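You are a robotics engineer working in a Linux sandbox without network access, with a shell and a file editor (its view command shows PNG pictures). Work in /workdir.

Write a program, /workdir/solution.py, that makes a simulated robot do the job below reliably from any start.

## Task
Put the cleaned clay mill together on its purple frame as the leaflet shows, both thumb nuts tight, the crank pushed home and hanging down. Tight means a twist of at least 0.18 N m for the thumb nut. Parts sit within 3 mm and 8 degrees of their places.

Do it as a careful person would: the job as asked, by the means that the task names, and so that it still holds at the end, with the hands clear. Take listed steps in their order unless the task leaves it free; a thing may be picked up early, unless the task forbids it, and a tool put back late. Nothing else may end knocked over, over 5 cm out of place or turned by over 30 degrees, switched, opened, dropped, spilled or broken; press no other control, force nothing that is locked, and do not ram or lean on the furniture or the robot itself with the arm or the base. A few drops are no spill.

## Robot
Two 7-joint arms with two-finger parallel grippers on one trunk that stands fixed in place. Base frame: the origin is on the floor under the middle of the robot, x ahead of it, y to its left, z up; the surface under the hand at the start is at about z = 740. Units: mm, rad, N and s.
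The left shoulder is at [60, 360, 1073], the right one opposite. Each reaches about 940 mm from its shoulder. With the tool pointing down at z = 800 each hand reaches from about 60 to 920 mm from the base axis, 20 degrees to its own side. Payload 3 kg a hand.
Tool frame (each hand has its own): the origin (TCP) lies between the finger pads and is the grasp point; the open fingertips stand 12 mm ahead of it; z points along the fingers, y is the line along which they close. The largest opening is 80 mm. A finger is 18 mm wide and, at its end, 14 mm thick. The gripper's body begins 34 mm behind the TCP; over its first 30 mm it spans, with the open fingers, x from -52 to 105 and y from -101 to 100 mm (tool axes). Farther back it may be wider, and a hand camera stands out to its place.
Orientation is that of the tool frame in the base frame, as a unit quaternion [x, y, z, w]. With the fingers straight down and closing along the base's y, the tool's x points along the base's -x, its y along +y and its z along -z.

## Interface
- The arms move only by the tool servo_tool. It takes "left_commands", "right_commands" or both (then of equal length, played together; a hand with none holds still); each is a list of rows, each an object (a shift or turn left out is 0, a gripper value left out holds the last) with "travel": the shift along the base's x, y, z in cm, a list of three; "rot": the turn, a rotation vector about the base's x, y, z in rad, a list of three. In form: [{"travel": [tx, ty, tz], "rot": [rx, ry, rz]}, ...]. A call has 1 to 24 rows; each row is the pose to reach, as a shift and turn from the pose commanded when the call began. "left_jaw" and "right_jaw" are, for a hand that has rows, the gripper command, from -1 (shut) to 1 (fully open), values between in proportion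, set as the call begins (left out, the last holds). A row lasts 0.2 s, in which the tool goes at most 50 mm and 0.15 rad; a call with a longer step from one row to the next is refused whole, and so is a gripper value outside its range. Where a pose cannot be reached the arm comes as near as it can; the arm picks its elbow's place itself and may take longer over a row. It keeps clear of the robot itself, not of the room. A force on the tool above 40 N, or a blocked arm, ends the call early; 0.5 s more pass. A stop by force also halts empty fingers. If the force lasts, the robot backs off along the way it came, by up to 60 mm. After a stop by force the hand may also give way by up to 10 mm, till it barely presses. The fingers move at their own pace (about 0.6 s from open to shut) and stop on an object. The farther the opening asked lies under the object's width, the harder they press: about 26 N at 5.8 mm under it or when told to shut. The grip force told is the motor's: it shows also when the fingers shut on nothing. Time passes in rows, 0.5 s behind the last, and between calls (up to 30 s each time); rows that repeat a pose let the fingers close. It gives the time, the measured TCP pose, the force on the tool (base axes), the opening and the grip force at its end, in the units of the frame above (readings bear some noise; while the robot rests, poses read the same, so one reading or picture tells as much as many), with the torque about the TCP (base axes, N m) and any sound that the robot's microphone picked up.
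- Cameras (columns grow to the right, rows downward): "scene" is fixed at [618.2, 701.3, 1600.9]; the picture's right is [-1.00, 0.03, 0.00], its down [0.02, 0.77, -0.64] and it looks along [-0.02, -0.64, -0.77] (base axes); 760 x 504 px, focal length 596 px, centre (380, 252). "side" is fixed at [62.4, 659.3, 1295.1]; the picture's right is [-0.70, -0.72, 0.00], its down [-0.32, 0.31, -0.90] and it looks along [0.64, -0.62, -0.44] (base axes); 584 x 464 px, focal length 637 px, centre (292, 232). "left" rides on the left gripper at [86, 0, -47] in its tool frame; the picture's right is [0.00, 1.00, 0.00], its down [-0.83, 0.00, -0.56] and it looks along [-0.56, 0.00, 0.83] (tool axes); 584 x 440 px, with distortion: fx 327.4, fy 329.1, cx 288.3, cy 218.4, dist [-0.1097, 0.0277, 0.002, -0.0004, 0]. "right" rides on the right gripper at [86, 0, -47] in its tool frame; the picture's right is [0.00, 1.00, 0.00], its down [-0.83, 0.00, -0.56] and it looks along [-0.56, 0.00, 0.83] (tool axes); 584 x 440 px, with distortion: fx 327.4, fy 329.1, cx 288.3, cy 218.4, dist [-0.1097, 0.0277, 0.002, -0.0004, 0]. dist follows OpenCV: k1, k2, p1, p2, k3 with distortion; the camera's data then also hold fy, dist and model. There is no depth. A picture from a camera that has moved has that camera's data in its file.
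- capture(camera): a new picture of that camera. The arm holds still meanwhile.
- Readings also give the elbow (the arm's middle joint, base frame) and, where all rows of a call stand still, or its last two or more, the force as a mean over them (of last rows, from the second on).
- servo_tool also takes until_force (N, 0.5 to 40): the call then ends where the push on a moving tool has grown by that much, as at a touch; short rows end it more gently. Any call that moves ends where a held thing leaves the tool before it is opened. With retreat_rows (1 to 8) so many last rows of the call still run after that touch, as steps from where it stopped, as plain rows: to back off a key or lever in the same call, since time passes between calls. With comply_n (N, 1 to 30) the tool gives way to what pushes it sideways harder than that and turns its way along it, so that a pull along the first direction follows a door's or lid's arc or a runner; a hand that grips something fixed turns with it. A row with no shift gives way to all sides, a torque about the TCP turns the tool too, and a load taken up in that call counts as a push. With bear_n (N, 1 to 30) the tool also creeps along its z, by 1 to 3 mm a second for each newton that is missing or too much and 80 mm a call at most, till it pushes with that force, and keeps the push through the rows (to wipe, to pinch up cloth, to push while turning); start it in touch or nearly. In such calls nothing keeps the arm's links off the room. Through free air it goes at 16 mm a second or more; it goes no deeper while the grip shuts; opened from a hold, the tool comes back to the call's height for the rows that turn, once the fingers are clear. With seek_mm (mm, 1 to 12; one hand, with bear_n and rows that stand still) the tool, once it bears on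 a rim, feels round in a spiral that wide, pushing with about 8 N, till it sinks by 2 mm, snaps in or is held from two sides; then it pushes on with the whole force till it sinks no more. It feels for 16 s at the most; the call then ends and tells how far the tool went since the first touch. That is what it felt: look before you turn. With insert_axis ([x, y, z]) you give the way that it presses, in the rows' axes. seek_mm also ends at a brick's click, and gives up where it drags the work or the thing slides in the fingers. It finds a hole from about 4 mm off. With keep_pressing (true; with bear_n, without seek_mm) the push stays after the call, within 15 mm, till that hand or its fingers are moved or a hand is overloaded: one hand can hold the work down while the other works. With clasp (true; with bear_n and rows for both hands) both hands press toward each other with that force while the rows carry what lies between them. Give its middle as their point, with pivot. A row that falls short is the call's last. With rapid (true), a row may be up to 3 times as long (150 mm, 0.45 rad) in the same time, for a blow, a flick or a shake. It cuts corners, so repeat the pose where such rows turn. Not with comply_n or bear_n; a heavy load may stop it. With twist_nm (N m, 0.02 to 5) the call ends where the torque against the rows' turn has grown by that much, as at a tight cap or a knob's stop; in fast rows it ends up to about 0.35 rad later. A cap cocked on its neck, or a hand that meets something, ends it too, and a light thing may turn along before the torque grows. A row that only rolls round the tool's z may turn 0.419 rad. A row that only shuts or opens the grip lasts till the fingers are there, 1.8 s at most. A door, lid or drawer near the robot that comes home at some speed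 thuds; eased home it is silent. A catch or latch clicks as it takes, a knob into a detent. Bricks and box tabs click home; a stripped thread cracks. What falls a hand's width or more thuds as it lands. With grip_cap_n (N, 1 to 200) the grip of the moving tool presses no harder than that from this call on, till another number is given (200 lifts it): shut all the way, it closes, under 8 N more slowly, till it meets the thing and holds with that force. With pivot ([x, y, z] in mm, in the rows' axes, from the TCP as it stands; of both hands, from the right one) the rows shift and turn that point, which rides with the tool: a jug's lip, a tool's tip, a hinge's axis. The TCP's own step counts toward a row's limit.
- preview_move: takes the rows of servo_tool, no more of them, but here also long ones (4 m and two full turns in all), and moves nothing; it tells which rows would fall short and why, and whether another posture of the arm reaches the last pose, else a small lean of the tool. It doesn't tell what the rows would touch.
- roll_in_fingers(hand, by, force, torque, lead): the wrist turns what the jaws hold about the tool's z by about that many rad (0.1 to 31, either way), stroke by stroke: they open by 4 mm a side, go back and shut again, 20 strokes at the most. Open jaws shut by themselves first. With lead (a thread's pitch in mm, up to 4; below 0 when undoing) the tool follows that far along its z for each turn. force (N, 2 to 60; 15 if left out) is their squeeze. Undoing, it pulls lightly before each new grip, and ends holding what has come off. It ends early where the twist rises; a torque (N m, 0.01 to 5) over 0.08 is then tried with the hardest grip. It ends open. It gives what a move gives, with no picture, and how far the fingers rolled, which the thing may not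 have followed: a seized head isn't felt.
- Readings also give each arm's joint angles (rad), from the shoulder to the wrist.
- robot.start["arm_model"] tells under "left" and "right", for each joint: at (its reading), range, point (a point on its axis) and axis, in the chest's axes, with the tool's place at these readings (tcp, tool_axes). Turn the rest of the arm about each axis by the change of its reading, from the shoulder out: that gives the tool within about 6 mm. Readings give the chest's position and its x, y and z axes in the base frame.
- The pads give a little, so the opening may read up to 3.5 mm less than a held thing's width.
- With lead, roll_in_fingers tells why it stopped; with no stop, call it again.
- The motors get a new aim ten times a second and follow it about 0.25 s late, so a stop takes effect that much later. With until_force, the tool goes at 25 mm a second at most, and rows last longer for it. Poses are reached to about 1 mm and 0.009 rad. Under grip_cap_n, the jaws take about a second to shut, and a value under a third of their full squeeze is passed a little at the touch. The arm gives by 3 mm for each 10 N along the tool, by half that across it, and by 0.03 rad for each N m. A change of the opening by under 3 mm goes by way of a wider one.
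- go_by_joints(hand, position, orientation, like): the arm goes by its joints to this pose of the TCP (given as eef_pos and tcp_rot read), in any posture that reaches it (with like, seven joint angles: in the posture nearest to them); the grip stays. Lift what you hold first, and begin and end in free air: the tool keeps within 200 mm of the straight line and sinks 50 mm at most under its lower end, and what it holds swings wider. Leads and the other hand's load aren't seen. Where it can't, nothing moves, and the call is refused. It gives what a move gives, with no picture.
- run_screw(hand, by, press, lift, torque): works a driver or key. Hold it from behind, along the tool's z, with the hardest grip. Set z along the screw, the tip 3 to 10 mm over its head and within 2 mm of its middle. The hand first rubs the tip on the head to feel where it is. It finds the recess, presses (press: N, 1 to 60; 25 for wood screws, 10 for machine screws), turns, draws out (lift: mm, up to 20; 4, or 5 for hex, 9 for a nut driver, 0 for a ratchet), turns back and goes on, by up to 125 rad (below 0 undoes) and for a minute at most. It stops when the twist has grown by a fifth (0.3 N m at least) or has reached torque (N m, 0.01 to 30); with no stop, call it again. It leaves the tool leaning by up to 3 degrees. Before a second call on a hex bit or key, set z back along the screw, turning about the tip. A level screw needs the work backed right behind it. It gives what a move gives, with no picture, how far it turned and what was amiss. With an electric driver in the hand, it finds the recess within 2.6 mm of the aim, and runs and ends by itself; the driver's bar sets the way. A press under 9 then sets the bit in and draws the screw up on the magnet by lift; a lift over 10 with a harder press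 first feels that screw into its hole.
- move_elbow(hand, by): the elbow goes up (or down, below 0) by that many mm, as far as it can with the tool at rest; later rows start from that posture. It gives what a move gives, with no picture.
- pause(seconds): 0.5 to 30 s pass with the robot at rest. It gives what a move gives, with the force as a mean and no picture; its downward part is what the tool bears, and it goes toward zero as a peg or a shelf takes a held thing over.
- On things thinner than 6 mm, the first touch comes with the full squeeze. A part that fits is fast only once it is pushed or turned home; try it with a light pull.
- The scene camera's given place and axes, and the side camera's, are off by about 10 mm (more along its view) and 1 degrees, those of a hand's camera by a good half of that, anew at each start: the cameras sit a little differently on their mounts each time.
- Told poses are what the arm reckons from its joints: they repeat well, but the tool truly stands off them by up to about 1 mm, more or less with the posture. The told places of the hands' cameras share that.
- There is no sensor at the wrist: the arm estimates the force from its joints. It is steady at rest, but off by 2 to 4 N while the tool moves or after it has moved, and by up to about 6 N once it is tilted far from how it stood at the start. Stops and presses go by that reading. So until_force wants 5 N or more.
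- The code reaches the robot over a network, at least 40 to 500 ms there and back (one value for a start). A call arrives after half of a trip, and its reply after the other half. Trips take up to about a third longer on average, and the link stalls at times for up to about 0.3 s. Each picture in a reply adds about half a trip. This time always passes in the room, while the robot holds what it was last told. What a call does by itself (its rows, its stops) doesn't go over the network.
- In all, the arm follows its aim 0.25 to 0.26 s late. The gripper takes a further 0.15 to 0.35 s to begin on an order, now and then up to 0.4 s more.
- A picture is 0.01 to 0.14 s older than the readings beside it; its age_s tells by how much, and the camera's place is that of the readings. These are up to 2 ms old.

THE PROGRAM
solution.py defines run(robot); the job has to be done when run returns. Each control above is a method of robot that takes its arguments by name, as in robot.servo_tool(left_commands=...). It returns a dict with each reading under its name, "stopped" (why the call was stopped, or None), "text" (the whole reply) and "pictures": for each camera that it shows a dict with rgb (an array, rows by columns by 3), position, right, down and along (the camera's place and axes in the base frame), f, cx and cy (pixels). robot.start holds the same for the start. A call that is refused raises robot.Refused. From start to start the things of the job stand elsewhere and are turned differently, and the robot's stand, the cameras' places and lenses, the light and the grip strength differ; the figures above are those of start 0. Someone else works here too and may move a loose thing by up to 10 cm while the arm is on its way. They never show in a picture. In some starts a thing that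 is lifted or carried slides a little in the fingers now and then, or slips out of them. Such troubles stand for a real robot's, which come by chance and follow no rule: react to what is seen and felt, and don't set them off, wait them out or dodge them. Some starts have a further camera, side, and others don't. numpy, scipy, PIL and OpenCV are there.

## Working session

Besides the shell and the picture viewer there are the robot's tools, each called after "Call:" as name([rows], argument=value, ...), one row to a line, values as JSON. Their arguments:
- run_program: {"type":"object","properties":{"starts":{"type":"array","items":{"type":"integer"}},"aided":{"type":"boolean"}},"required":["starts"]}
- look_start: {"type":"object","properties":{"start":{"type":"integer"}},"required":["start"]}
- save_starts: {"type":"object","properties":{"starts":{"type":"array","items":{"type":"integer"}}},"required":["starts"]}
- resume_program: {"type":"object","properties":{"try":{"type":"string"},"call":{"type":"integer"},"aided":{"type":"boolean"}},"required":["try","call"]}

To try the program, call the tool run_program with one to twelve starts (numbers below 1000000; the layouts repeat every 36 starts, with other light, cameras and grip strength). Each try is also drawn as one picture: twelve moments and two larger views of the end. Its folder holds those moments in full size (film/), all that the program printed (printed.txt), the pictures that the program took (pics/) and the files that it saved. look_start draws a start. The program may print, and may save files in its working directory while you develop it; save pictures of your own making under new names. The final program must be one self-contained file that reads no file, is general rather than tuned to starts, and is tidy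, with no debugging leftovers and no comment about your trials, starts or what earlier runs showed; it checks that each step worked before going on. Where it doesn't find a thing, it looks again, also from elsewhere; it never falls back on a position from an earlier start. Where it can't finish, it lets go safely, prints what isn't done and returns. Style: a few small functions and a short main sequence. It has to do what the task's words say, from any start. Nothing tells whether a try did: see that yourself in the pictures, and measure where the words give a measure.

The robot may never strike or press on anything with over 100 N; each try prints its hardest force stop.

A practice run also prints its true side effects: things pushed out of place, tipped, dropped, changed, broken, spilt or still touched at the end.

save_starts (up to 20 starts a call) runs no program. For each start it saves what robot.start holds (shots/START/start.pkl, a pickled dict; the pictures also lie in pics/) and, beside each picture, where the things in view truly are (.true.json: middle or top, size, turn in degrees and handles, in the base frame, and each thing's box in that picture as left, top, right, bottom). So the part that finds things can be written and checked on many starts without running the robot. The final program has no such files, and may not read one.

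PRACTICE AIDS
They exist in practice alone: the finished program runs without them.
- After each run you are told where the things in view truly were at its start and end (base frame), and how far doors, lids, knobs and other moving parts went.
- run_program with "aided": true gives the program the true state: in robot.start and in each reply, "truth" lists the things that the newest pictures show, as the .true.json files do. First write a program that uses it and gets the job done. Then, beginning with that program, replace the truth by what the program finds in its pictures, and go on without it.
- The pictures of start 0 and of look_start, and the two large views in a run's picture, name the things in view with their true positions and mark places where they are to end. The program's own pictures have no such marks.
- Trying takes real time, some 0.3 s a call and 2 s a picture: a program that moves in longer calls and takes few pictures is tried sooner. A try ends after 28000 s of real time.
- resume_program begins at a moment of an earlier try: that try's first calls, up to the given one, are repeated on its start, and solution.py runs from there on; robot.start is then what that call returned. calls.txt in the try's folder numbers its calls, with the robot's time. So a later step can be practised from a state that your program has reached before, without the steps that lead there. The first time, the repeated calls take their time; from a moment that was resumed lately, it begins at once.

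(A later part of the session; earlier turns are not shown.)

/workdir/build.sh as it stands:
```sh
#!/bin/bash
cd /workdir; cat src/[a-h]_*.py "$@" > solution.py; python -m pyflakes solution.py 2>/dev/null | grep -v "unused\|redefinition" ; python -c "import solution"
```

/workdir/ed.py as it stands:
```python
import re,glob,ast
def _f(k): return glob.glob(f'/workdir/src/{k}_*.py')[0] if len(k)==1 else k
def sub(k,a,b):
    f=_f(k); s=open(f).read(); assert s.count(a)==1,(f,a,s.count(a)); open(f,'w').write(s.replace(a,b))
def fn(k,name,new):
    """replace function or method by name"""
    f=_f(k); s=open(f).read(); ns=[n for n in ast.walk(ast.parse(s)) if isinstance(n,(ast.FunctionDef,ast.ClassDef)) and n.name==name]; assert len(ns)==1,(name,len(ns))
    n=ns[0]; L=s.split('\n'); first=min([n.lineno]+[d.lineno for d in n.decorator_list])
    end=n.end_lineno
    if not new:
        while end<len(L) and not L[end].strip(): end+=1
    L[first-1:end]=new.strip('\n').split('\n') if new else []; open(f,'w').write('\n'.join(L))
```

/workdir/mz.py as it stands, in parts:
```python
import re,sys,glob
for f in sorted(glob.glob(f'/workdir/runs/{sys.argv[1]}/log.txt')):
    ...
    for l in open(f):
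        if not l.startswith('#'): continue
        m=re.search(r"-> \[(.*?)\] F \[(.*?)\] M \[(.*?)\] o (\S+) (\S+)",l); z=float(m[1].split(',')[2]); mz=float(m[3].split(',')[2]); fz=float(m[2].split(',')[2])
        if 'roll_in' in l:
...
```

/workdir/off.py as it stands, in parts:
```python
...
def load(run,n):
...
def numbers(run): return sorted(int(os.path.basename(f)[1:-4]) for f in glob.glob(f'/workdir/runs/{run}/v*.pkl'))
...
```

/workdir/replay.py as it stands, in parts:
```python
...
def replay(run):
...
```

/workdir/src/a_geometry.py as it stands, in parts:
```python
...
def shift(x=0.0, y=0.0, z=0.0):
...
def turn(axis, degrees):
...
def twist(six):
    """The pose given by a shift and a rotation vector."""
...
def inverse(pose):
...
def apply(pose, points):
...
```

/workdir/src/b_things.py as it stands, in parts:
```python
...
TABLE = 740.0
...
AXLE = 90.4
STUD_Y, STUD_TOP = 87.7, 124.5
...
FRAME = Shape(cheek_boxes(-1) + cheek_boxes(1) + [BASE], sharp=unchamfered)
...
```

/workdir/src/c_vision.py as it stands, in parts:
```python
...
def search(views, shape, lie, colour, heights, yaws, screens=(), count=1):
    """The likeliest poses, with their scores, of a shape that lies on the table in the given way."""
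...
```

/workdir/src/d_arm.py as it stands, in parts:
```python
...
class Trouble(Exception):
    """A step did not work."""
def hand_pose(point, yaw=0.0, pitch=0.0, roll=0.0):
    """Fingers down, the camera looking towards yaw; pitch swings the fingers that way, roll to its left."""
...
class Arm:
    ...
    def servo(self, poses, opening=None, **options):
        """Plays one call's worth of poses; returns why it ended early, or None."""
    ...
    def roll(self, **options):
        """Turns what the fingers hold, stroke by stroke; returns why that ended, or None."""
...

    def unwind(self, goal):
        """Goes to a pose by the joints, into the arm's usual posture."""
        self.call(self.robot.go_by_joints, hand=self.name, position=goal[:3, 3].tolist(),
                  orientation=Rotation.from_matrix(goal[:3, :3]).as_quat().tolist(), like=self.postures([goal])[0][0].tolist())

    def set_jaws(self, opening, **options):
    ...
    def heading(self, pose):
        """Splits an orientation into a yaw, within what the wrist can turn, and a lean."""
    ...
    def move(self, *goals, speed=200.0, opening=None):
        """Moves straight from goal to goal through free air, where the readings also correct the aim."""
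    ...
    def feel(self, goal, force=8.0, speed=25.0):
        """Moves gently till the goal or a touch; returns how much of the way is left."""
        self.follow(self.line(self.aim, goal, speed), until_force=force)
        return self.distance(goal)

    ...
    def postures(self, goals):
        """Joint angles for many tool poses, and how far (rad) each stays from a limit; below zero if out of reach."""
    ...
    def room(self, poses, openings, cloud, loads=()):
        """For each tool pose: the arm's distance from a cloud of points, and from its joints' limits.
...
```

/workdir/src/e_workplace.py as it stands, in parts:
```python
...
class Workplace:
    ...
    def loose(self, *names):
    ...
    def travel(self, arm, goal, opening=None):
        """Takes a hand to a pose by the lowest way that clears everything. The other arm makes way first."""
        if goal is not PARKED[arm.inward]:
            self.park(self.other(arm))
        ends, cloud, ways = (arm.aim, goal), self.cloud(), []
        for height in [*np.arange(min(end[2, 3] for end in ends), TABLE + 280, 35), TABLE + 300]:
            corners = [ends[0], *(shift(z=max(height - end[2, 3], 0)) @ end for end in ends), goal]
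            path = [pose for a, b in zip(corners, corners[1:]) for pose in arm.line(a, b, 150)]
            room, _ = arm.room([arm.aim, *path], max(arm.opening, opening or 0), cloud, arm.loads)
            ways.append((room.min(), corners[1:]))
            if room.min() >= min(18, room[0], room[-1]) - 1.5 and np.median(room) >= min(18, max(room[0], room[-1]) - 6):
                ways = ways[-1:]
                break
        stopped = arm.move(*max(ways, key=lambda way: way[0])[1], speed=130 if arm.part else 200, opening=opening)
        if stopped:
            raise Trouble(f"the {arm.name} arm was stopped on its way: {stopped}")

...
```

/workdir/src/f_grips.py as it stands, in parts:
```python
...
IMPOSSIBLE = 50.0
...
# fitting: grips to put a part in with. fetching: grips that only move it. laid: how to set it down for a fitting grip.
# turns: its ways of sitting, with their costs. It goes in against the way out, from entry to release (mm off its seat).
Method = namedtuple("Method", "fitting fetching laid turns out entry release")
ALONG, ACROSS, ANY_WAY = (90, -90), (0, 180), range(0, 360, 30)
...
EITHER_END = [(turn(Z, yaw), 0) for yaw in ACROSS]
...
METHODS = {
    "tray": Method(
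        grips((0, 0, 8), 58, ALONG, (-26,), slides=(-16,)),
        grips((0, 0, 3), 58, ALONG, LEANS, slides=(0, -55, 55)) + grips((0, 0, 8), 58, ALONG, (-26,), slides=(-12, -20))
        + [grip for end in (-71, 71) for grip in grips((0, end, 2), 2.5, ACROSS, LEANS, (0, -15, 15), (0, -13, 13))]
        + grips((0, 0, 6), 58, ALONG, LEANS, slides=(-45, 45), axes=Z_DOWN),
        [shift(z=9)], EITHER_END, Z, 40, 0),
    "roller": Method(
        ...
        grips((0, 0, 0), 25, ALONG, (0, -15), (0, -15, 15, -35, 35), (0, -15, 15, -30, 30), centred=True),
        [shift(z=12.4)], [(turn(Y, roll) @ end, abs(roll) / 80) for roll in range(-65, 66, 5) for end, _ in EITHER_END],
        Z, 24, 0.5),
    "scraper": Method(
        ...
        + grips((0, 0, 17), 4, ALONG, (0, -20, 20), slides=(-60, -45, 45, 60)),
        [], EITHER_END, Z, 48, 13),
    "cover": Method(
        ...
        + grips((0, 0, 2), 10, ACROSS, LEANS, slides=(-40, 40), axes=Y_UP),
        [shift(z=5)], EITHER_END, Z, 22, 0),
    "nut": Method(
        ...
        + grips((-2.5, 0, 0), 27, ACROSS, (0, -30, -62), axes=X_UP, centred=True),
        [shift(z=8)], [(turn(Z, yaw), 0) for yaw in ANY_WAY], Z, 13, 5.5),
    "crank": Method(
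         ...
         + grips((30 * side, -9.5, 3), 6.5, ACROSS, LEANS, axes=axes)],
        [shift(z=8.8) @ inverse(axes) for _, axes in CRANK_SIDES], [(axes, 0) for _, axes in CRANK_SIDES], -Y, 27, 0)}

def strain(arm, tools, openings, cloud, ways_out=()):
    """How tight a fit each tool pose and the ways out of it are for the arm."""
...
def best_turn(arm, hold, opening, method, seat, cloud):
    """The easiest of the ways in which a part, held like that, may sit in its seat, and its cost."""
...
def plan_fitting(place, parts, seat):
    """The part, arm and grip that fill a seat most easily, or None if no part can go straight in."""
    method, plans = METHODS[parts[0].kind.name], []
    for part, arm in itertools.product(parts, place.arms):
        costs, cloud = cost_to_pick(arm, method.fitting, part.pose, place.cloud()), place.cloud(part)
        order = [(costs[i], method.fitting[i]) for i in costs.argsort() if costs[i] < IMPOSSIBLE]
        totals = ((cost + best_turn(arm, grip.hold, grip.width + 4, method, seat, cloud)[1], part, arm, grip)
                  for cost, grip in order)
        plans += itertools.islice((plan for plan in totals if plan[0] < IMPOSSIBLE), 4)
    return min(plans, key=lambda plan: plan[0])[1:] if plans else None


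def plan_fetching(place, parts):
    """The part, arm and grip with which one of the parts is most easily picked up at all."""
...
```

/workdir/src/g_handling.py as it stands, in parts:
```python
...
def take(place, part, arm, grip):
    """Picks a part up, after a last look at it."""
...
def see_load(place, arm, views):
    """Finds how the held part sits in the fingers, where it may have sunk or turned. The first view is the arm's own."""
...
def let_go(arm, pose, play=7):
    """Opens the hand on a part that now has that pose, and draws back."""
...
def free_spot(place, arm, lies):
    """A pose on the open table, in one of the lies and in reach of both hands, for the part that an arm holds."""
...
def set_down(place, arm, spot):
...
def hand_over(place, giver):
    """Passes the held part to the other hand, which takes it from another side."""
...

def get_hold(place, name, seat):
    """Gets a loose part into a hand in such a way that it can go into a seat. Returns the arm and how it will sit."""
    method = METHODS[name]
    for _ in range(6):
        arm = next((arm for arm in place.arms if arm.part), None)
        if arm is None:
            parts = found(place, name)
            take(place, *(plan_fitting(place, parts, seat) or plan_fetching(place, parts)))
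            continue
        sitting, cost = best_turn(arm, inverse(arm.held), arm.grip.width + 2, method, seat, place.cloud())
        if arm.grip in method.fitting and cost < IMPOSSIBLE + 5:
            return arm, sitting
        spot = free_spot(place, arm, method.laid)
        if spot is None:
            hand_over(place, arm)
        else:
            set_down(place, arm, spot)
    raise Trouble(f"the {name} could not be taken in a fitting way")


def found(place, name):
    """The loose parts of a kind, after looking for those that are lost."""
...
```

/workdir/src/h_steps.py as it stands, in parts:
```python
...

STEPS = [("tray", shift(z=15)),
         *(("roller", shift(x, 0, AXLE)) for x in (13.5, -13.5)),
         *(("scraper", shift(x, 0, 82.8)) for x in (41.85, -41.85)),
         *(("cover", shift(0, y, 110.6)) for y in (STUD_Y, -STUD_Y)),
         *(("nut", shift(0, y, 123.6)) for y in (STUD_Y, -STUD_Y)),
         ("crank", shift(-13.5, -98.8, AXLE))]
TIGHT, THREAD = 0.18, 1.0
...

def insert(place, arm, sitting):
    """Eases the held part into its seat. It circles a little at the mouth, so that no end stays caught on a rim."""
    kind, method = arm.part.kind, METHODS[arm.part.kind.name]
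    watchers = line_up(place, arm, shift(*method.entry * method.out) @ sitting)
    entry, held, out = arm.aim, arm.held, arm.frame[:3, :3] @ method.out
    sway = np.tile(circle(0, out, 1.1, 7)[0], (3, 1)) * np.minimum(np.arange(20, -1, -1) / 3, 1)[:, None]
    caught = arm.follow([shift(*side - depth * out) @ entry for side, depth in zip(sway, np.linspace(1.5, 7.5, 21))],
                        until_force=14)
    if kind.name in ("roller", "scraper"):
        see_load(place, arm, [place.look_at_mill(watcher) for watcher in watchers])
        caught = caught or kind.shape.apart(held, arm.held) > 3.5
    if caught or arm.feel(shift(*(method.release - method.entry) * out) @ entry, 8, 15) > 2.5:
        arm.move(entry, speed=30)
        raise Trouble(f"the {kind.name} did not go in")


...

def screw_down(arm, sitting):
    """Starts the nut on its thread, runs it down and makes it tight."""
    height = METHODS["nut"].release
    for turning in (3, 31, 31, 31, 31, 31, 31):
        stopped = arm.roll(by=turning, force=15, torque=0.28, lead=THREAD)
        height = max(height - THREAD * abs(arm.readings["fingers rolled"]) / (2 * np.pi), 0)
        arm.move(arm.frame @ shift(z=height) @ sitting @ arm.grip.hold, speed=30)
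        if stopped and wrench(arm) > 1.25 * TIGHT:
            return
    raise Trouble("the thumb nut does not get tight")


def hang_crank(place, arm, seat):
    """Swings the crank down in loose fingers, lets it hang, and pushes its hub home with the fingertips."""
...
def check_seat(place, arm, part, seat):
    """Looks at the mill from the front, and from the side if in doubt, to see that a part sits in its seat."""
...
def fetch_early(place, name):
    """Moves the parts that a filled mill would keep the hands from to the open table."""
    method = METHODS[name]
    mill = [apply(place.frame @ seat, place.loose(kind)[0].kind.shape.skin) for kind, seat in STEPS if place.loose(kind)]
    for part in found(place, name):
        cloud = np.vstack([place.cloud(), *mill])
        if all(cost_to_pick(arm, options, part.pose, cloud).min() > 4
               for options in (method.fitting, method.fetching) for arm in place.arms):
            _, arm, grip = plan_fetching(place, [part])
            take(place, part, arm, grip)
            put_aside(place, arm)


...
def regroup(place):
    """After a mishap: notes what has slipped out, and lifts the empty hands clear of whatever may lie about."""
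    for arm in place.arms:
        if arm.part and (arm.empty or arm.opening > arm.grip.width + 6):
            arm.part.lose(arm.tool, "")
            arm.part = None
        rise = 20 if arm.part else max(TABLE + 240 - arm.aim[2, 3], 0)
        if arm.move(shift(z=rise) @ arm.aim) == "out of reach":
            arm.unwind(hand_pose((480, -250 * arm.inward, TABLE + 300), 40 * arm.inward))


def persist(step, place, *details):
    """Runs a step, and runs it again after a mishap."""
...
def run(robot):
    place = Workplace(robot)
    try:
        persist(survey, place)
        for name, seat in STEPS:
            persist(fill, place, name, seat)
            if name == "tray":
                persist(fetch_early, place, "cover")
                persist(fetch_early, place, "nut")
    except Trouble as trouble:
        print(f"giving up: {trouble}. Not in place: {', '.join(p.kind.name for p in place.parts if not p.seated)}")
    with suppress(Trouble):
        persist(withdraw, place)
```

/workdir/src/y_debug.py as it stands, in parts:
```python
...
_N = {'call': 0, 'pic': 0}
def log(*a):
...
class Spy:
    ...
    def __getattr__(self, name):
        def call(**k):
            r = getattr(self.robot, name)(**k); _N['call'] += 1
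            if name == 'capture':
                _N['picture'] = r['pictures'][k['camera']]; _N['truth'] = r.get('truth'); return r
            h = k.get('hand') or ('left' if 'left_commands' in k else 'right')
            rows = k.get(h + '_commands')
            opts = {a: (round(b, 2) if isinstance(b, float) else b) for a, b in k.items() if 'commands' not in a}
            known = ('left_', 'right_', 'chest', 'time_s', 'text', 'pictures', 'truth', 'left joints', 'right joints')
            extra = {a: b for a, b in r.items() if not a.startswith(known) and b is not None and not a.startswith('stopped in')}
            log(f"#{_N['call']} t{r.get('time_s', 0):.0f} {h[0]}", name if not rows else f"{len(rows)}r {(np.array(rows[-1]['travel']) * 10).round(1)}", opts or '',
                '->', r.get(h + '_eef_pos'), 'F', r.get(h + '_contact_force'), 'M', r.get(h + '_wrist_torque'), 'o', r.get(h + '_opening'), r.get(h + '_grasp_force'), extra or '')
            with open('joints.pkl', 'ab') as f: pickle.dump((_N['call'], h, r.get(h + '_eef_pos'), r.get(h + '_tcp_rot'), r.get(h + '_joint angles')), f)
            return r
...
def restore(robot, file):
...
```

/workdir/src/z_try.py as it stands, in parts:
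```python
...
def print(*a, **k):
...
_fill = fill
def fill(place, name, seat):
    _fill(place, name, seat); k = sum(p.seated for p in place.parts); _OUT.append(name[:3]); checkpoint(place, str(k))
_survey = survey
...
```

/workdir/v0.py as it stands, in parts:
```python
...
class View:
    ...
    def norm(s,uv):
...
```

```bash
cd /workdir && cat > lg.sh <<'EOF'
#!/bin/bash
# lg.sh RUN from to [width] (call numbers); keeps only best fit per view/shape
python - "$@" <<'PY'
import sys,re
run,a,b=sys.argv[1],int(sys.argv[2]),int(sys.argv[3]); w=int(sys.argv[4]) if len(sys.argv)>4 else 200
n=0; out=[]
for l in open(f'/workdir/runs/{run}/log.txt'):
    if l[0]=='#': n=int(l.split()[0][1:])
    if not a<=n<=b: continue
    l=re.sub(r" M \[.*?\]","",l.rstrip())
    for x,y in (("(the readings are from after the stop)",""),("; the commanded pose is now the measured one",""),(", "," "),("'",""),("left_jaw","jaw"),("right_jaw","jaw"),("until_force","uf"),("stopped in row",""),(" hand out of reach approached as far as the arm can"," OOR"),(" (1 is at the shoulder)","")): l=l.replace(x,y)
    l=re.sub(r"the force on the tool changed.*","touch",l); l=re.sub(r" +"," ",l).replace("[ ","[").replace(" ]","]")
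    m=re.search(r"F \[(.*?)\]",l)
    if m and max(abs(float(v)) for v in m[1].split())<4.5: l=l.replace(m[0]+' ','')
    if ' FRAME sup' in l: continue
    if ' sup ' in l and out and out[-1].split()[:3]==l.split()[:3]:
        if float(l.split()[3])-.17>float(out[-1].split()[3]): out[-1]=l
        continue
    out.append(l)
print('\n'.join(o[:w] for o in out))
PY
EOF
./lg.sh 016_start3 84 99; echo; ./lg.sh 016_start4 193 205;  echo; ./lg.sh 016_start9 269 277; python mz.py '016*'
```

```text
#84 t210 l 15r [-56.4 4.3 85.4] {jaw: 1.0} -> [660.6 108.1 973.0] o 79.6 0.1
 v85 ROLLER sup 0.63 moved [0.16 0.52 0.2] [0.18 -0. 0.21] at [719.21 100.27 830.92]
===== 2 call 85 cpu 31
#86 t215 l 10r [17.6 234.2 -152.] {jaw: -0.1} -> [678.3 342.1 820.7] o 36.3 0.1
 v87 ROLLER sup 0.76 moved [0.86 0.64 -0.01] [0. 0. -0.11] at [676.49 341.26 762.19]
#88 t216 l 2r [0.4 0.4 -10.] -> [678.4 342.5 810.7] o 36.3 0.1
#89 t219 l 10r [-1.9 -1.3 -44.9] {uf: 8.0} -> [676.8 341.2 766.1] o 36.3 0.0
#90 t221 l 5r [0. 0. 0.] {jaw: -1.0} -> [676.7 341.4 765.9] o 24.3 24.8
#91 t223 l 5r [0. 0. 30.] -> [676.5 341.4 796.1] o 24.3 25.1
 v92 TRUE roller in tool [0.8 0.1 -0.5] 34.0 90 [780.0 806.0]
 v92 ROLLER sup 0.64 moved [-0.24 0.33 -0.14] [-0.23 -0.16 0.39] at [676. 341.66 792.36]
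#93 t227 r 5r [0. 0. 0.] {jaw: -0.1} -> [399.9 -470.2 1050.4] o 35.5 0.1
#94 t234 l 24r [-156.3 -390.4 81.4] -> [520.2 -48.9 877.5] o 24.3 25.4
#95 t236 l 2r [0. 0. -23.6] -> [520.4 -48.5 853.5] o 24.3 25.2
 v96 TRUE roller in tool [0.5 0.1 -1.1] -81.0 87 [831.0 870.0]
 v96 ROLLER sup 0.68 moved [-0.8 0.31 0.31] [-0. 0.06 0.18] at [519.95 -49.14 850.49]
#97 t238 l 2r [0.4 -0.4 -0.4] -> [520.6 -49.8 852.9] o 24.3 24.9
#98 t240 r 15r [112.4 420.9 -141.9] -> [465.9 -213.4 997.2] o 35.5 0.1 {right OOR: row 8 (row 8: the arm would meet the other arm; short by 26.0 mm and 0.052 rad)}
PRINT the hands could not meet to pass the roller; trying again
#99 t241 l 2r [0. 0. 20.] -> [520.5 -49.6 873.0] o 24.3 24.8

#194 t394 r 24r [70.4 175. 111.6] -> [685.1 -9.0 896.3] o 26.7 31.6
#195 t396 r 7r [19.6 48.6 1.8] -> [690.4 1.2 896.7] o 26.7 31.6 {right OOR: row 2 (row 2: joint 1 at its end; short by 9.0 mm and 0.087 rad)}
PRINT the right arm was stopped on its way: out of reach; trying again
#196 t397 l 2r [0. 0. 0.] -> [400.0 469.8 1050.3] o 79.7 0.0
#197 t398 r 2r [0. 0. 20.] -> [690.0 1.7 917.0] o 26.7 32.0
#198 t399 r 7r [14. 37.9 -18.7] -> [690.0 1.6 916.8] o 26.7 31.7 {right OOR: row 2 (row 2: joint 1 at its end; short by 12.0 mm and 0.122 rad)}
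PRINT the right arm was stopped on its way: out of reach; trying again
#199 t400 l 2r [0. 0. 0.] -> [400.0 469.8 1050.3] o 79.7 0.1
#200 t401 r 2r [0. 0. 20.] -> [690.5 -0.7 936.9] o 26.7 31.8
#201 t402 r 7r [14.2 38.2 -38.8] -> [690.6 -0.6 936.9] o 26.7 32.0 {right OOR: row 2 (row 2: joint 1 at its end; short by 15.0 mm and 0.122 rad)}
PRINT the right arm was stopped on its way: out of reach; trying again
#202 t403 l 2r [0. 0. 0.] -> [400.0 469.8 1050.3] o 79.7 0.0
#203 t404 r 2r [0. 0. 20.] -> [691.0 -1.9 951.6] o 26.7 31.9 {right OOR: row 1 (row 1: joint 1 at its end; short by 5.0 mm and 0.0 rad)}
#204 t409 r go_by_joints {hand: right position: [480.0 -250.0 1040.0] orientation: [-0.3420201433256687 0.9396926207859084 2.094269368838496e-17 5.753957801139251e-17] like: [0.1368495525066357 -0.306
#205 t413 r 19r [224. 289.5 -141.9] -> [704.7 39.6 898.1] o 26.5 32.1
 v206 TRUE nut in tool [-0.3 -0.6 0.5] -120.0 1 [883.0 899.0]
 v206 NUT sup 0.79 moved [-0.1 -0.02 -1.3] [0.01 0.05 0.] at [704.02 39.63 890.24]

#269 t736 r 5r [0. 0. 30.] -> [801.0 -210.7 784.3] o 27.4 31.0
 v270 TRUE nut in tool [-0.9 -0.8 -0.3] -8.0 0 [770.0 786.0]
 v270 NUT sup 0.62 moved [0.13 0.89 -1.37] [-0.13 0.05 0.] at [801.16 -209.98 776.59]
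#271 t741 r 18r [-47.8 223.2 114.4] -> [774.4 -88.2 894.2] o 27.0 30.8 {right OOR: row 12 (row 12: joint 1 at its end; short by 20.0 mm and 0.105 rad)}
PRINT the right arm was stopped on its way: out of reach; trying again
#272 t742 l 2r [0. 0. 0.] -> [400.0 469.8 1049.7] o 79.5 0.0
#273 t743 r 2r [0. 0. 20.] -> [774.7 -89.3 914.3] o 27.0 31.5
#274 t745 r 8r [-20.9 100.7 -15.3] -> [774.7 -89.3 914.3] o 27.0 30.8 {right OOR: row 2 (row 2: joint 1 at its end; short by 22.0 mm and 0.122 rad)}
PRINT the right arm was stopped on its way: out of reach; trying again
#275 t746 l 2r [0. 0. 0.] -> [400.0 469.7 1049.7] o 79.5 0.1
#276 t747 r 2r [0. 0. 20.] -> [774.8 -90.6 928.9] o 27.0 31.2 {right OOR: row 1 (row 1: joint 1 at its end; short by 5.0 mm and 0.0 rad)}
#277 t752 r go_by_joints {hand: right position: [480.0 -250.0 1040.0] orientation: [-0.3420201433256687 0.9396926207859084 2.094269368838496e-17 5.753957801139251e-17] like: [0.3051935730020757 -0.305
016_start0

  #232 t495 roll z 875.9 rad 3.002 2  | 
  #234 t562 roll z 873.0 rad 16.93 6  | 
  #236 t629 roll z 870.2 rad 16.93 6  | 
  #238 t657 roll z 870.0 rad 1.868 3 the twist at the wrist rose to | -6 -5 -3 0 -3 -5 grip 25.6 26.1N -0.24: 27 20 26 11 40 34 24 43 
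  #275 t731 roll z 877.0 rad 3.002 3  | 
  #277 t798 roll z 871.5 rad 17.453 7  | 
  #279 t867 roll z 870.0 rad 17.453 7  | 
  #281 t885 roll z 870.7 rad 0.384 2 the twist at the wrist rose to | 14 13 9 10 8 8 grip 26.5 25.9N 0.18: 38 42 43 17 3 9 43 43 40 40 44 43 44 18 22 19 33 12 28 27 17 8 10 2 7 -10 -18 4 -3 -9 
016_start12

  #209 t495 roll z 875.2 rad 3.002 2  | 11 
  #212 t572 roll z 872.7 rad 19.897 7  | 
  #215 t645 roll z 869.5 rad 15.254 7 the twist at the wrist rose to | 1 2 4 2 2 2 grip 26.6 41.6N -0.17: 4 -7 -5 -4 -4 -6 9 22 16 31 27 10 24 42 39 47 46 
  #274 t784 roll z 876.6 rad 3.002 3  | 
  #276 t854 roll z 872.0 rad 17.628 7  | 
  #278 t922 roll z 870.1 rad 15.359 6  | 
  #280 t960 roll z 870.1 rad 2.217 4 the twist at the wrist rose to | 5 5 4 3 6 6 grip 27.0 42.0N 0.13: 32 20 27 19 15 27 31 33 27 30 17 14 15 27 3 16 6 9 -9 -11 -22 -23 11 17 10 20 39 55 52 
016_start3

016_start4

  #212 t439 roll z 876.3 rad 3.002 2  | 
  #214 t506 roll z 872.0 rad 17.104 6  | 
  #216 t575 roll z 869.3 rad 17.104 6  | 
  #218 t644 roll z 872.7 rad 8.727 7  | 
  #220 t713 roll z 871.0 rad 9.756 7  | 
  #222 t742 roll z 870.2 rad 2.356 3 the twist at the wrist rose to | 2 3 1 3 3 3 grip 26.5 31.8N 0.11: 36 35 34 43 47 
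  #257 t813 roll z 876.0 rad 3.002 3  | 
  #259 t882 roll z 871.3 rad 17.453 7  | 
  #261 t951 roll z 869.0 rad 17.453 7  | 
  #263 t968 roll z 870.1 rad 0.367 2 the twist at the wrist rose to | 17 15 17 16 16 16 grip 27.3 31.7N 0.25: 32 25 19 11 9 24 16 17 22 20 5 16 7 3 4 1 -10 6 27 34 35 37 35 50 44 55 39 36 45 40 
016_start6

016_start9

  #212 t511 roll z 875.7 rad 3.002 2  | 
  #215 t584 roll z 873.0 rad 19.722 7  | 
  #218 t656 roll z 870.0 rad 15.656 7 the twist at the wrist rose to | 5 7 7 7 7 3 grip 25.5 31.1N -0.11: 28 22 13 33 32 38 19 48 6 32 48 28 25 27 25 27 24 21 18 16 12 12 30 22 17 19 30 27 5 11 
  #285 t784 roll z 877.6 rad 3.002 2  | 
  #287 t851 roll z 873.2 rad 17.104 6  | 
  #289 t918 roll z 870.6 rad 17.104 6  | 
  #291 t949 roll z 871.4 rad 2.653 3 the twist at the wrist rose to | -28 -28 -30 -35 -36 -31 grip 25.5 31.4N -0.19: 17 11 20 22 -21 
```

```bash
cd /workdir && ./build.sh && cat > jt.py <<'EOF'
from off import *
def joints(run):
    out=[]
    with open(f'/workdir/runs/{run}/joints.pkl','rb') as f:
        while f.peek(1):
            n,h,p,q,j=pickle.load(f); T=shift(*p); T[:3,:3]=Rotation.from_quat(q).as_matrix(); out.append((n,h,T,np.array(j)))
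    return out
EOF
cat > tmp/x.py <<'EOF'
from jt import *
np.set_printoptions(precision=2,floatmode='fixed',sign=' ')
for run,hand in (('016_start4','right'),('016_start3','left')):
    place,*_=load(run,numbers(run)[17]); last=None; print(run)
    for n,h,T,j in joints(run):
        if h!=hand or n>206 or (last is not None and abs(j-last).max()<.35): continue
        last=j; arm=place.arms[h=='right']; a,s=arm.postures([T])
        print(n,T[:3,3].astype(int),int(arm.heading(T)[0]),j,a[0],'%.2f'%s[0])
EOF
python - < tmp/x.py
```

```text
016_start4
7 [ 459 -219 1011] 0 [ 0.16 -0.06  0.13  2.26  0.13  1.35  0.23] [ 0.15 -0.06  0.13  2.26  0.13  1.35  0.23] 0.78
9 [ 633 -240 1025] 0 [ 0.12  0.28  0.08  1.78  0.02  1.29  0.19] [ 0.12  0.28  0.09  1.78  0.02  1.29  0.19] 1.23
11 [ 399 -469 1049] 40 [-0.09 -0.59 -0.22  2.69 -0.14  1.03 -0.90] [-0.12 -0.59 -0.19  2.69 -0.12  1.03 -0.91] 0.35
23 [658 -39 962] 10 [ 0.32  0.50  0.20  1.66 -0.12  0.98  0.39] [ 0.29  0.50  0.23  1.66 -0.14  0.97  0.40] 1.11
25 [700 -98 974] 90 [ 0.00  0.55  0.44  1.61 -0.16  0.99 -1.11] [ 0.23  0.51  0.16  1.61  0.02  0.99 -1.21] 1.06
27 [681 -25 972] 159 [ 0.17  0.51  0.44  1.74 -0.77  0.80 -1.75] [ 0.36  0.48  0.21  1.75 -0.64  0.74 -1.82] 1.06
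29 [ 759 -282  983] 89 [ 0.15  0.67  0.13  1.35 -0.64  1.35 -1.09] [ 0.19  0.66  0.08  1.36 -0.61  1.34 -1.10] 0.81
31 [ 400 -470 1050] 40 [-0.18 -0.58 -0.13  2.68 -0.08  1.04 -0.95] [-0.12 -0.58 -0.19  2.68 -0.12  1.04 -0.92] 0.36
33 [ 845 -233  812] 170 [ 0.13  0.96  0.03  1.40 -0.46  0.37 -2.44] [ 0.23  0.96 -0.08  1.42 -0.26  0.35 -2.55] 0.77
41 [704 -63 847] 90 [ 0.64  0.92 -0.17  1.24 -0.27  1.23 -0.93] [ 0.42  0.93  0.16  1.23 -0.54  1.29 -0.81] 0.68
51 [659 -56 941] 9 [ 0.70  0.52 -0.27  1.71  0.16  0.93  0.20] [ 0.28  0.51  0.22  1.71 -0.14  0.93  0.38] 1.16
53 [ 400 -469 1049] 39 [ 0.32 -0.69 -0.59  2.67 -0.41  1.10 -0.67] [-0.12 -0.59 -0.19  2.69 -0.11  1.04 -0.91] 0.35
95 [ 568  130  842] 117 [ 0.93  0.77 -0.19  1.54  0.18  0.85 -1.39] [ 0.53  0.79  0.29  1.54 -0.28  0.86 -1.13] 0.94
120 [659 -56 964] 9 [ 0.99  0.56 -0.61  1.68  0.36  1.01  0.08] [ 0.28  0.48  0.22  1.69 -0.13  0.98  0.37] 1.14
122 [ 399 -469 1050] 39 [ 0.58 -0.84 -0.81  2.65 -0.61  1.22 -0.49] [-0.12 -0.59 -0.18  2.69 -0.12  1.04 -0.91] 0.35
131 [ 439 -108  982] 15 [ 0.25 -0.24  0.20  2.74 -1.21  0.07  1.38] [-0.19 -0.34  0.86  2.86  0.01 -0.07  0.45] 0.17
144 [ 400 -469 1049] 39 [ 0.55 -0.81 -0.79  2.65 -0.58  1.20 -0.52] [-0.12 -0.58 -0.19  2.68 -0.11  1.04 -0.92] 0.35
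167 [ 665 -270  808] 163 [ 2.39 -0.94 -2.17  1.90 -1.03  0.90 -2.10] [ 0.11  0.58  0.04  1.98 -0.03  0.58 -2.69] 0.95
174 [ 694 -170  923] 43 [ 2.65 -0.76 -2.19  1.72 -0.71  1.05 -0.05] [ 0.18  0.51  0.12  1.76 -0.08  0.88 -0.41] 1.21
175 [ 704 -136  896] 0 [ 2.72 -0.89 -2.18  1.62 -0.81  1.07  0.77] [ 0.22  0.60  0.13  1.67 -0.10  0.87  0.39] 1.12
186 [ 613 -185  879] 170 [ 2.25 -1.12 -1.77  2.01 -1.23  1.21 -1.95] [ 0.18  0.37  0.13  2.11 -0.07  0.66 -2.61] 0.92
194 [685  -9 896] 37 [ 2.86 -1.21 -1.89  1.41 -1.15  1.33  0.37] [ 0.35  0.72  0.20  1.49 -0.16  0.95 -0.05] 0.94
195 [ 690    1  896] 27 [ 2.85 -1.52 -1.55  1.34 -1.53  1.59  0.57] [ 0.36  0.75  0.20  1.43 -0.16  0.97  0.12] 0.88
204 [ 480 -250 1039] 39 [ 0.14 -0.30  0.11  2.48  0.04  0.97 -0.47] [ 0.14 -0.30  0.11  2.48  0.04  0.97 -0.47] 0.55
205 [ 704   39  898] 0 [ 0.46  0.87  0.15  1.21 -0.13  1.07  0.61] [ 0.42  0.87  0.21  1.21 -0.18  1.07  0.63] 0.66
016_start3
1 [  458   219  1011] 0 [ 0.14 -0.06  0.14  2.26  0.13  1.36  0.23] [ 0.15 -0.06  0.14  2.26  0.13  1.36  0.23] 0.78
3 [  634   240  1025] 0 [ 0.10  0.28  0.10  1.78  0.02  1.29  0.19] [ 0.09  0.28  0.11  1.78  0.02  1.29  0.19] 1.23
5 [  399   469  1050] -40 [-0.10 -0.59 -0.20  2.68 -0.13  1.04 -0.90] [-0.11 -0.59 -0.20  2.68 -0.13  1.04 -0.91] 0.36
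13 [ 662  107  962] -9 [ 0.24  0.42  0.17  1.78 -0.09  0.93  0.28] [ 0.19  0.43  0.23  1.78 -0.12  0.93  0.30] 1.23
15 [ 704  167  974] -90 [-0.07  0.48  0.39  1.70 -0.10  0.96 -1.24] [ 0.13  0.46  0.15  1.70  0.04  0.96 -1.32] 1.15
17 [ 685   93  973] -160 [ 0.07  0.42  0.40  1.87 -0.73  0.70 -1.84] [ 0.22  0.40  0.23  1.88 -0.64  0.66 -1.89] 1.06
19 [ 760  282  984] -90 [ 0.16  0.66  0.12  1.36 -0.63  1.33 -1.09] [ 0.14  0.66  0.15  1.36 -0.65  1.34 -1.08] 0.81
21 [  399   469  1049] -40 [-0.17 -0.58 -0.14  2.68 -0.09  1.04 -0.94] [-0.11 -0.58 -0.20  2.68 -0.12  1.04 -0.91] 0.36
46 [432 -14 881] -181 [ 0.83  0.21  0.00  2.49  0.44  0.15 -2.76] [ 0.47  0.22  0.31  2.50  0.13  0.13 -2.53] 0.54
47 [ 445 -211  813] -239 [ 0.93  0.70  0.05  1.95  0.04  0.03 -3.27] [ 0.87  0.71  0.09  1.95 -0.18  0.04 -3.09] 0.49
54 [ 552 -110  898] -114 [ 0.90  0.51 -0.14  1.94  0.73  0.38 -1.83] [ 0.43  0.52  0.34  1.98  0.20  0.29 -1.48] 0.74
55 [ 673   44  898] 47 [ 0.89  0.65 -0.56  1.75  1.02  0.87  0.58] [ 0.20  0.58  0.24  1.80  0.47  0.63  0.86] 1.08
56 [ 705   85  823] 89 [ 0.81  0.86 -0.59  1.62  1.17  0.94  1.18] [ 0.14  0.76  0.23  1.68  0.48  0.63  1.49] 0.59
65 [ 660  108  942] -9 [ 1.02  0.55 -0.70  1.79  0.43  0.94 -0.04] [ 0.20  0.45  0.22  1.81 -0.13  0.88  0.30] 1.23
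67 [ 721  377  820] -55 [ 0.42  0.77 -0.51  1.71  0.50  0.82 -1.29] [-0.04  0.69  0.01  1.73  0.01  0.75 -1.00] 1.04
84 [ 660  108  973] -9 [ 1.02  0.51 -0.72  1.77  0.38  1.00 -0.01] [ 0.19  0.41  0.23  1.78 -0.12  0.95  0.30] 1.23
86 [ 678  342  820] -55 [ 0.50  0.67 -0.50  1.89  0.50  0.75 -1.26] [-0.00  0.59  0.03  1.91  0.02  0.68 -0.96] 1.12
94 [520 -48 877] -7 [ 1.12  0.45 -0.41  2.07  0.72  0.56  0.02] [ 0.37  0.43  0.34  2.12  0.13  0.43  0.41] 0.88
117 [ 429  215  805] -7 [ 0.55  0.20 -0.10  2.67  1.13  0.28 -0.77] [ 0.26  0.20  0.18  2.69  1.04  0.23 -0.71] 0.35
124 [  399   470  1050] -39 [ 0.09 -0.62 -0.38  2.68 -0.26  1.06 -0.80] [-0.11 -0.59 -0.20  2.69 -0.13  1.03 -0.91] 0.35
```

```bash
cd /workdir && cat > tmp/x.py <<'EOF'
from off import *
np.set_printoptions(precision=2)
def full(run,n):
    place,arm,v,t=load(run,n); place.clutter=pickle.load(open(f'runs/{run}/c_0.pkl','rb'))[1]['clutter']; return place,arm,v,t
place,arm,v,t=full('016_start3',92)
arm.readings['left_opening']=24.3
see_load(place,arm,[v])
m=METHODS['roller']; print(arm.grip in m.fitting, arm.held, inverse(arm.grip.hold))
seat=STEPS[2][1]
for hold,op in ((inverse(arm.held),27),(arm.grip.hold,29)):
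    print(best_turn(arm,hold,op,m,seat,place.cloud())[1])
    tools=[arm.frame@shift(z=.5)@seat@t@hold for t,_ in m.turns]
    r,s=arm.room(tools,op,place.cloud()); print(r[::2].round(1),r[1::2].round(1))
cloud=place.cloud()
needed = np.where(cloud[:, 2] > TABLE + 30, 130, np.linalg.norm(arm.part.kind.shape.skin, axis=1).max() + 30)
spots = np.array(list(itertools.product(range(410, 640, 20), range(-240, 241, 20))))
space = np.array([(np.linalg.norm(cloud[:, :2] - spot, axis=1) - needed).min() for spot in spots])
i=np.argsort(np.linalg.norm(spots - (540, -80 * arm.inward), axis=1) / 10 - np.minimum(space, 10))[:3]; print(spots[i],space[i])
print(free_spot(place,arm,m.laid))
EOF
python - < tmp/x.py
```

```text
False [[ 0.01  1.    0.    0.41]
 [ 0.97 -0.01 -0.26 -0.  ]
 [-0.26  0.01 -0.97  3.74]
 [ 0.    0.    0.    1.  ]] [[-0.    1.   -0.    0.  ]
 [ 0.97  0.   -0.26  0.  ]
 [-0.26 -0.   -0.97  3.6 ]
 [ 0.    0.    0.    1.  ]]
57.65956675897705
[-30.  -30.   -3.   -4.9  -4.9  -4.9  -4.9  -4.9  -5.   -5.   -5.   -5.   -5.   -5.   -4.9  -5.   -5.1 -30.  -30.  -30.  -30.  -30.  -30.  -30.  -30.  -30.  -30. ] [-30.  -30.  -30.  -30.  -30.  -30.  -30.   -1.2  -3.   -4.8  -5.6 -30.  -30.  -30.  -30.  -30.   -5.7  -5.7  -5.7  -5.2  -5.6  -5.6  -5.7 -30.  -30.  -30.  -30. ]
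57.8654567814294
[-30.  -30.   -3.1  -5.   -5.3  -5.3  -5.3  -5.4  -5.4  -5.4  -5.4  -5.4  -5.4  -5.4  -5.3  -5.3  -5.3 -30.  -30.  -30.  -30.  -30.  -30.  -30.  -30.  -30.  -30. ] [-30.  -30.  -30.  -30.  -30.  -30.  -30.  -30.   -3.1  -5.   -5.3 -30.  -30.  -30.  -30.  -30.   -5.4  -5.4  -5.4  -5.4  -5.3  -5.3  -5.3 -30.  -30.  -30.  -30. ]
[[410 220]
 [410 240]
 [430 220]] [15.67 23.38  6.99]
None
```

```bash
cd /workdir
python - <<'EOF'
from ed import *
sub('f','''# turns: its ways of sitting, with their costs. It goes in against the way out, from entry to release (mm off its seat).
Method = namedtuple("Method", "fitting fetching laid turns out entry release")''','''# turns: its ways of sitting, with their costs. It goes in against the way out, starting entry mm off its seat.
Method = namedtuple("Method", "fitting fetching laid turns out entry")''')
sub('f','Z, 40, 0)','Z, 40)')
sub('f','''        [shift(z=12.4)], [(turn(Y, roll) @ end, abs(roll) / 80) for roll in range(-65, 66, 5) for end, _ in EITHER_END],
        Z, 24, 0.5),''','''        [shift(z=12.4) @ turn(Y, roll) for roll in (0, -15, 15, -35, 35)],
        [(turn(Y, roll) @ end, abs(roll) / 80) for roll in range(-65, 66, 5) for end, _ in EITHER_END], Z, 24),''')
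sub('f','Z, 48, 13)','Z, 48)'); sub('f','Z, 22, 0)','Z, 22)'); sub('f','Z, 13, 5.5)','Z, 13)'); sub('f','-Y, 27, 0)','-Y, 27)')
fn('f','best_turn','''
def best_turn(arm, hold, opening, seat, cloud):
    """The easiest of the ways in which a part, held like that, may sit in its seat, and its cost."""
    method = METHODS[seat.name]
    tools = [arm.frame @ shift(*seat.release * method.out) @ seat.pose @ turned @ hold for turned, _ in method.turns]
    way_out = shift(*arm.frame[:3, :3] @ method.out * (method.entry - seat.release))
    costs = strain(arm, tools, opening, cloud, [lambda tool: way_out @ tool]) + [cost for _, cost in method.turns]
    return seat.pose @ method.turns[costs.argmin()][0], costs.min()
''')
sub('f','method, plans = METHODS[parts[0].kind.name], []','method, plans = METHODS[seat.name], []')
sub('f','grip.width + 4, method, seat, cloud)','grip.width + 4, seat, cloud)')
fn('g','get_hold','''
def get_hold(place, seat):
    """Gets a loose part into a hand in such a way that it can go into a seat. Returns the arm and how it will sit."""
    method = METHODS[seat.name]
    for _ in range(8):
        arm = next((arm for arm in place.arms if arm.part), None)
        if arm is None:
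            parts = found(place, seat.name)
            take(place, *(plan_fitting(place, parts, seat) or plan_fetching(place, parts)))
            continue
        sitting, cost = best_turn(arm, inverse(arm.held), arm.grip.width + 2, seat, place.cloud())
        if arm.grip in method.fitting and cost < IMPOSSIBLE + 5:
            return arm, sitting
        spot = free_spot(place, arm, method.laid)
        if spot is None:
            hand_over(place, arm)
        else:
            set_down(place, arm, spot)
    raise Trouble(f"the {seat.name} could not be taken in a fitting way")
''')
sub('h','''STEPS = [("tray", shift(z=15)),
         *(("roller", shift(x, 0, AXLE)) for x in (13.5, -13.5)),
         *(("scraper", shift(x, 0, 82.8)) for x in (41.85, -41.85)),
         *(("cover", shift(0, y, 110.6)) for y in (STUD_Y, -STUD_Y)),
         *(("nut", shift(0, y, 123.6)) for y in (STUD_Y, -STUD_Y)),
         ("crank", shift(-13.5, -98.8, AXLE))]''','''# A seat's pose is in the frame's axes; the hand brings the part to within release mm of it.
Seat = namedtuple("Seat", "name pose release")
SEATS = [Seat("tray", shift(z=15), 0),
         Seat("roller", shift(13.5, 0, AXLE), 0.5), Seat("roller", shift(-13.5, 0, AXLE), 7),
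         *(Seat("scraper", shift(x, 0, 82.6), 13) for x in (41.85, -41.85)),
         *(Seat("cover", shift(0, y, 110.6), 0) for y in (STUD_Y, -STUD_Y)),
         *(Seat("nut", shift(0, y, 123.6), 5.5) for y in (STUD_Y, -STUD_Y)),
         Seat("crank", shift(-13.5, -98.8, AXLE), 0)]''')
sub('h','def insert(place, arm, sitting):','def insert(place, arm, sitting, release):')
sub('h','(method.release - method.entry)','(release - method.entry)')
fn('h','wrench','''
def wrench(arm, goal):
    """Turns the nut on in small steps with the hardest grip; returns whether the twist has reached the goal.

    The same steps with open fingers give the reading for no twist.
    """
    def step():
        arm.servo([arm.aim @ turn(Z, 1.6)] * 2)
        return arm.readings[arm.name + "_wrist_torque"][2]

    arm.move(arm.aim @ turn(Z, -35))
    idle, twists = np.mean([step() for _ in range(10)]), [0.0] * 4
    arm.set_jaws(0)
    while len(twists) < 38 and np.mean(twists[-4:]) < goal:
        twists.append(step() - idle)
    arm.set_jaws(arm.grip.opening)
    return np.mean(twists[-4:]) >= goal
''')
fn('h','screw_down','''
def screw_down(arm, sitting, height):
    """Starts the nut on its thread, runs it down from that height and makes it well past tight."""
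    margins = itertools.chain((1.9, 1.65), itertools.repeat(1.4))
    for turning in (3, 31, 31, 31, 31, 31, 31, 31):
        stopped = arm.roll(by=turning if height > 0 else 1.5, force=15, torque=1.3 * TIGHT, lead=THREAD)
        height = max(height - THREAD * abs(arm.readings["fingers rolled"]) / (2 * np.pi), 0)
        arm.move(arm.frame @ shift(z=height) @ sitting @ arm.grip.hold, speed=30)
        if (stopped or height == 0) and wrench(arm, next(margins) * TIGHT):
            return
    raise Trouble("the thumb nut does not get tight")
''')
fn('h','fill','''
def fill(place, seat):
    """Puts one part into its seat and checks it."""
    arm, sitting = get_hold(place, seat)
    part = arm.part
    insert(place, arm, sitting, seat.release)
    if seat.name == "nut":
        screw_down(arm, sitting, seat.release + 0.7)
    if seat.name == "crank":
        hang_crank(place, arm, seat.pose)
    else:
        let_go(arm, place.frame @ seat.pose)
    check_seat(place, arm, part, seat.pose)
''')
sub('h','''    mill = [apply(place.frame @ seat, place.loose(kind)[0].kind.shape.skin) for kind, seat in STEPS if place.loose(kind)]''',
'''    mill = [apply(place.frame @ seat.pose, part.kind.shape.skin) for seat in SEATS for part in place.loose(seat.name)[:1]]''')
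sub('h','''        for name, seat in STEPS:
            persist(fill, place, name, seat)
            if name == "tray":''','''        for seat in SEATS:
            persist(fill, place, seat)
            if seat.name == "tray":''')
sub('d','''    def unwind(''','''    def raise_elbow(self):
        """Brings the elbow back up where it has sagged to a side."""
        if abs(self.readings[self.name + "_joint angles"][2]) > 0.4:
            with suppress(Trouble):
                self.call(self.robot.move_elbow, hand=self.name, by=100)

    def unwind(''')
sub('e','''        ends, cloud, ways = (arm.aim, goal)''','''        if not arm.part:
            arm.raise_elbow()
        ends, cloud, ways = (arm.aim, goal)''')
sub('h','''        if arm.move(shift(z=rise) @ arm.aim) == "out of reach":
            arm.unwind(hand_pose((480, -250 * arm.inward, TABLE + 300), 40 * arm.inward))''','''        if rise and arm.move(shift(z=rise) @ arm.aim) == "out of reach":
            with suppress(Trouble):
                arm.unwind(hand_pose((480, -300 * arm.inward, TABLE + 300), 40 * arm.inward))''')
sub('src/z_try.py','''def fill(place, name, seat):
    _fill(place, name, seat);''','''def fill(place, seat):
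    name = seat.name; _fill(place, seat);''')
sub('y','''            r = getattr(self.robot, name)(**k); _N['call'] += 1
''','''            _N['call'] += 1
            try: r = getattr(self.robot, name)(**k)
            except self.Refused as e: log('REFUSED', name, e); raise
''')
EOF
./build.sh src/y_debug.py src/z_try.py; ./lg.sh 016_start6 50 62;  ./lg.sh 016_start6 82 106; grep -c . runs/016_start3/calls.txt; tail -1 runs/016_start3/log.txt | cut -c1-30
```

```text
#51 t122 r 24r [288.4 153.1 79.9] -> [499.3 -96.1 896.9] o 0.0 16.4 {stopped: 12 (right hand): the held thing left the tool heard: thud}
PRINT the right arm was stopped on its way: 12 (right hand): the held thing left the tool; trying again
#52 t124 l 2r [0. 0. 0.] -> [399.9 469.6 1050.1] o 80.0 0.2
#53 t125 r 4r [0. 0. 83.1] -> [498.3 -96.1 981.4] o 0.0 16.1
===== lost53 call 53 cpu 26
#54 t128 r 8r [-73.6 72.6 39.] {jaw: 1.0} -> [425.3 -23.9 1020.2] o 79.6 0.1
#56 t132 r 12r [-26.8 -99.9 -0.2] {jaw: 1.0} -> [398.6 -123.6 1019.5] o 79.6 0.0
#58 t136 r 13r [82. -75.1 -0.] {jaw: 1.0} -> [480.6 -198.8 1019.6] o 79.6 0.1
#60 t140 r 13r [102.8 42.6 -0.1] {jaw: 1.0} -> [583.1 -155.8 1019.7] o 79.6 0.0
FIND tray [55 57 59 61] rating 0.72 [440.03 -134.28 749. 0. -0. -92.86]
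#62 t152 r 24r [-122.5 19.5 -189.5] {jaw: 0.73} -> [461.0 -136.7 829.8] o 68.5 0.1
#82 t212 r 22r [142.1 -129.3 -129.9] {jaw: 0.62} -> [802.3 -137.7 812.2] o 65.0 0.0
 v83 COVER sup 0.79 moved [0.97 0.07 -0.03] [-0. -0. -1.02] at [804.35 -86.24 744.95]
#84 t213 r 2r [0.8 0.7 -9.9] -> [803.1 -137.3 802.4] o 65.0 0.1
#85 t216 r 10r [3.1 2.6 -44.7] {uf: 8.0} -> [806.4 -134.5 758.5] o 65.0 0.1
#86 t218 r 5r [0. 0. 0.] {jaw: -1.0} -> [806.5 -134.5 758.8] o 0.0 14.9
#87 t221 r 5r [0. 0. 0.] {jaw: 0.62} -> [806.5 -134.5 758.8] o 65.0 0.1
#88 t223 r 5r [-3.7 -3.1 54.8] -> [802.9 -137.6 813.6] o 65.0 0.1
PRINT the cover was not between the fingers; trying again
#89 t224 l 2r [0. 0. 0.] -> [399.9 469.7 1050.1] o 80.0 0.1
#90 t226 r 6r [0. 0. 167.1] -> [803.2 -137.2 980.7] o 65.0 0.1
===== lost90 call 90 cpu 46
#91 t232 r 24r [-60.6 105.2 33.2] {jaw: 1.0} -> [742.2 -31.6 1013.9] o 80.0 0.1
#92 t234 r 6r [-11. 19.1 6.] {jaw: 1.0} -> [731.0 -13.0 1019.4] o 80.0 0.0
#94 t238 r 12r [-26.7 -100. -0.] {jaw: 1.0} -> [704.3 -113.3 1019.4] o 80.0 0.1
#96 t242 r 13r [82. -75.1 -0.] {jaw: 1.0} -> [786.6 -188.5 1019.3] o 80.0 0.0
#98 t246 r 14r [48.7 80.4 -16.3] {jaw: 1.0} -> [835.4 -108.2 1003.5] o 80.0 0.1
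FIND cover [93 95 97 99] rating 1.05 [793.42 -70.21 744.99 -0. -0. -96.4]
#100 t271 r 24r [-32.2 -22.8 -114.] {jaw: -0.16} -> [803.2 -130.8 889.3] o 33.9 0.1
#101 t276 r 18r [-23.4 -16.6 -82.9] {jaw: -0.16} -> [779.6 -146.7 806.3] o 33.9 0.1
 v102 COVER sup 0.98 moved [0.18 -0.06 -0.02] [-0. 0. 0.06] at [793.6 -70.26 744.97]
#103 t277 r 2r [1.7 4.8 -8.5] -> [781.1 -143.2 798.2] o 33.9 0.0
#104 t280 r 11r [6.5 22.8 -38.5] {uf: 8.0} -> [787.8 -119.6 759.4] o 33.9 0.1
#105 t283 r 5r [0. 0. 0.] {jaw: -1.0} -> [788.0 -119.6 760.2] o 21.1 20.7
#106 t284 r 5r [0. 0. 30.] -> [787.7 -119.6 789.2] o 21.1 20.9
 v107 TRUE cover in tool [-0.3 0.2 0.9] 173.0 2 [769.0 780.0]
 v107 COVER sup 0.92 moved [0.18 0.21 -1.13] [-0.05 -0.35 0.74] at [794.92 -70.38 773.5]
124
#124 t301 l 12r [-29.6 247.9 2
```

```bash
cd /workdir && python - <<'EOF'
from ed import *
sub('y',"log('REFUSED', name, e); raise","log('REFUSED', name, e); _N['call'] -= 1; raise")
EOF
./build.sh src/y_debug.py src/z_try.py
```

```text
(no output)
```

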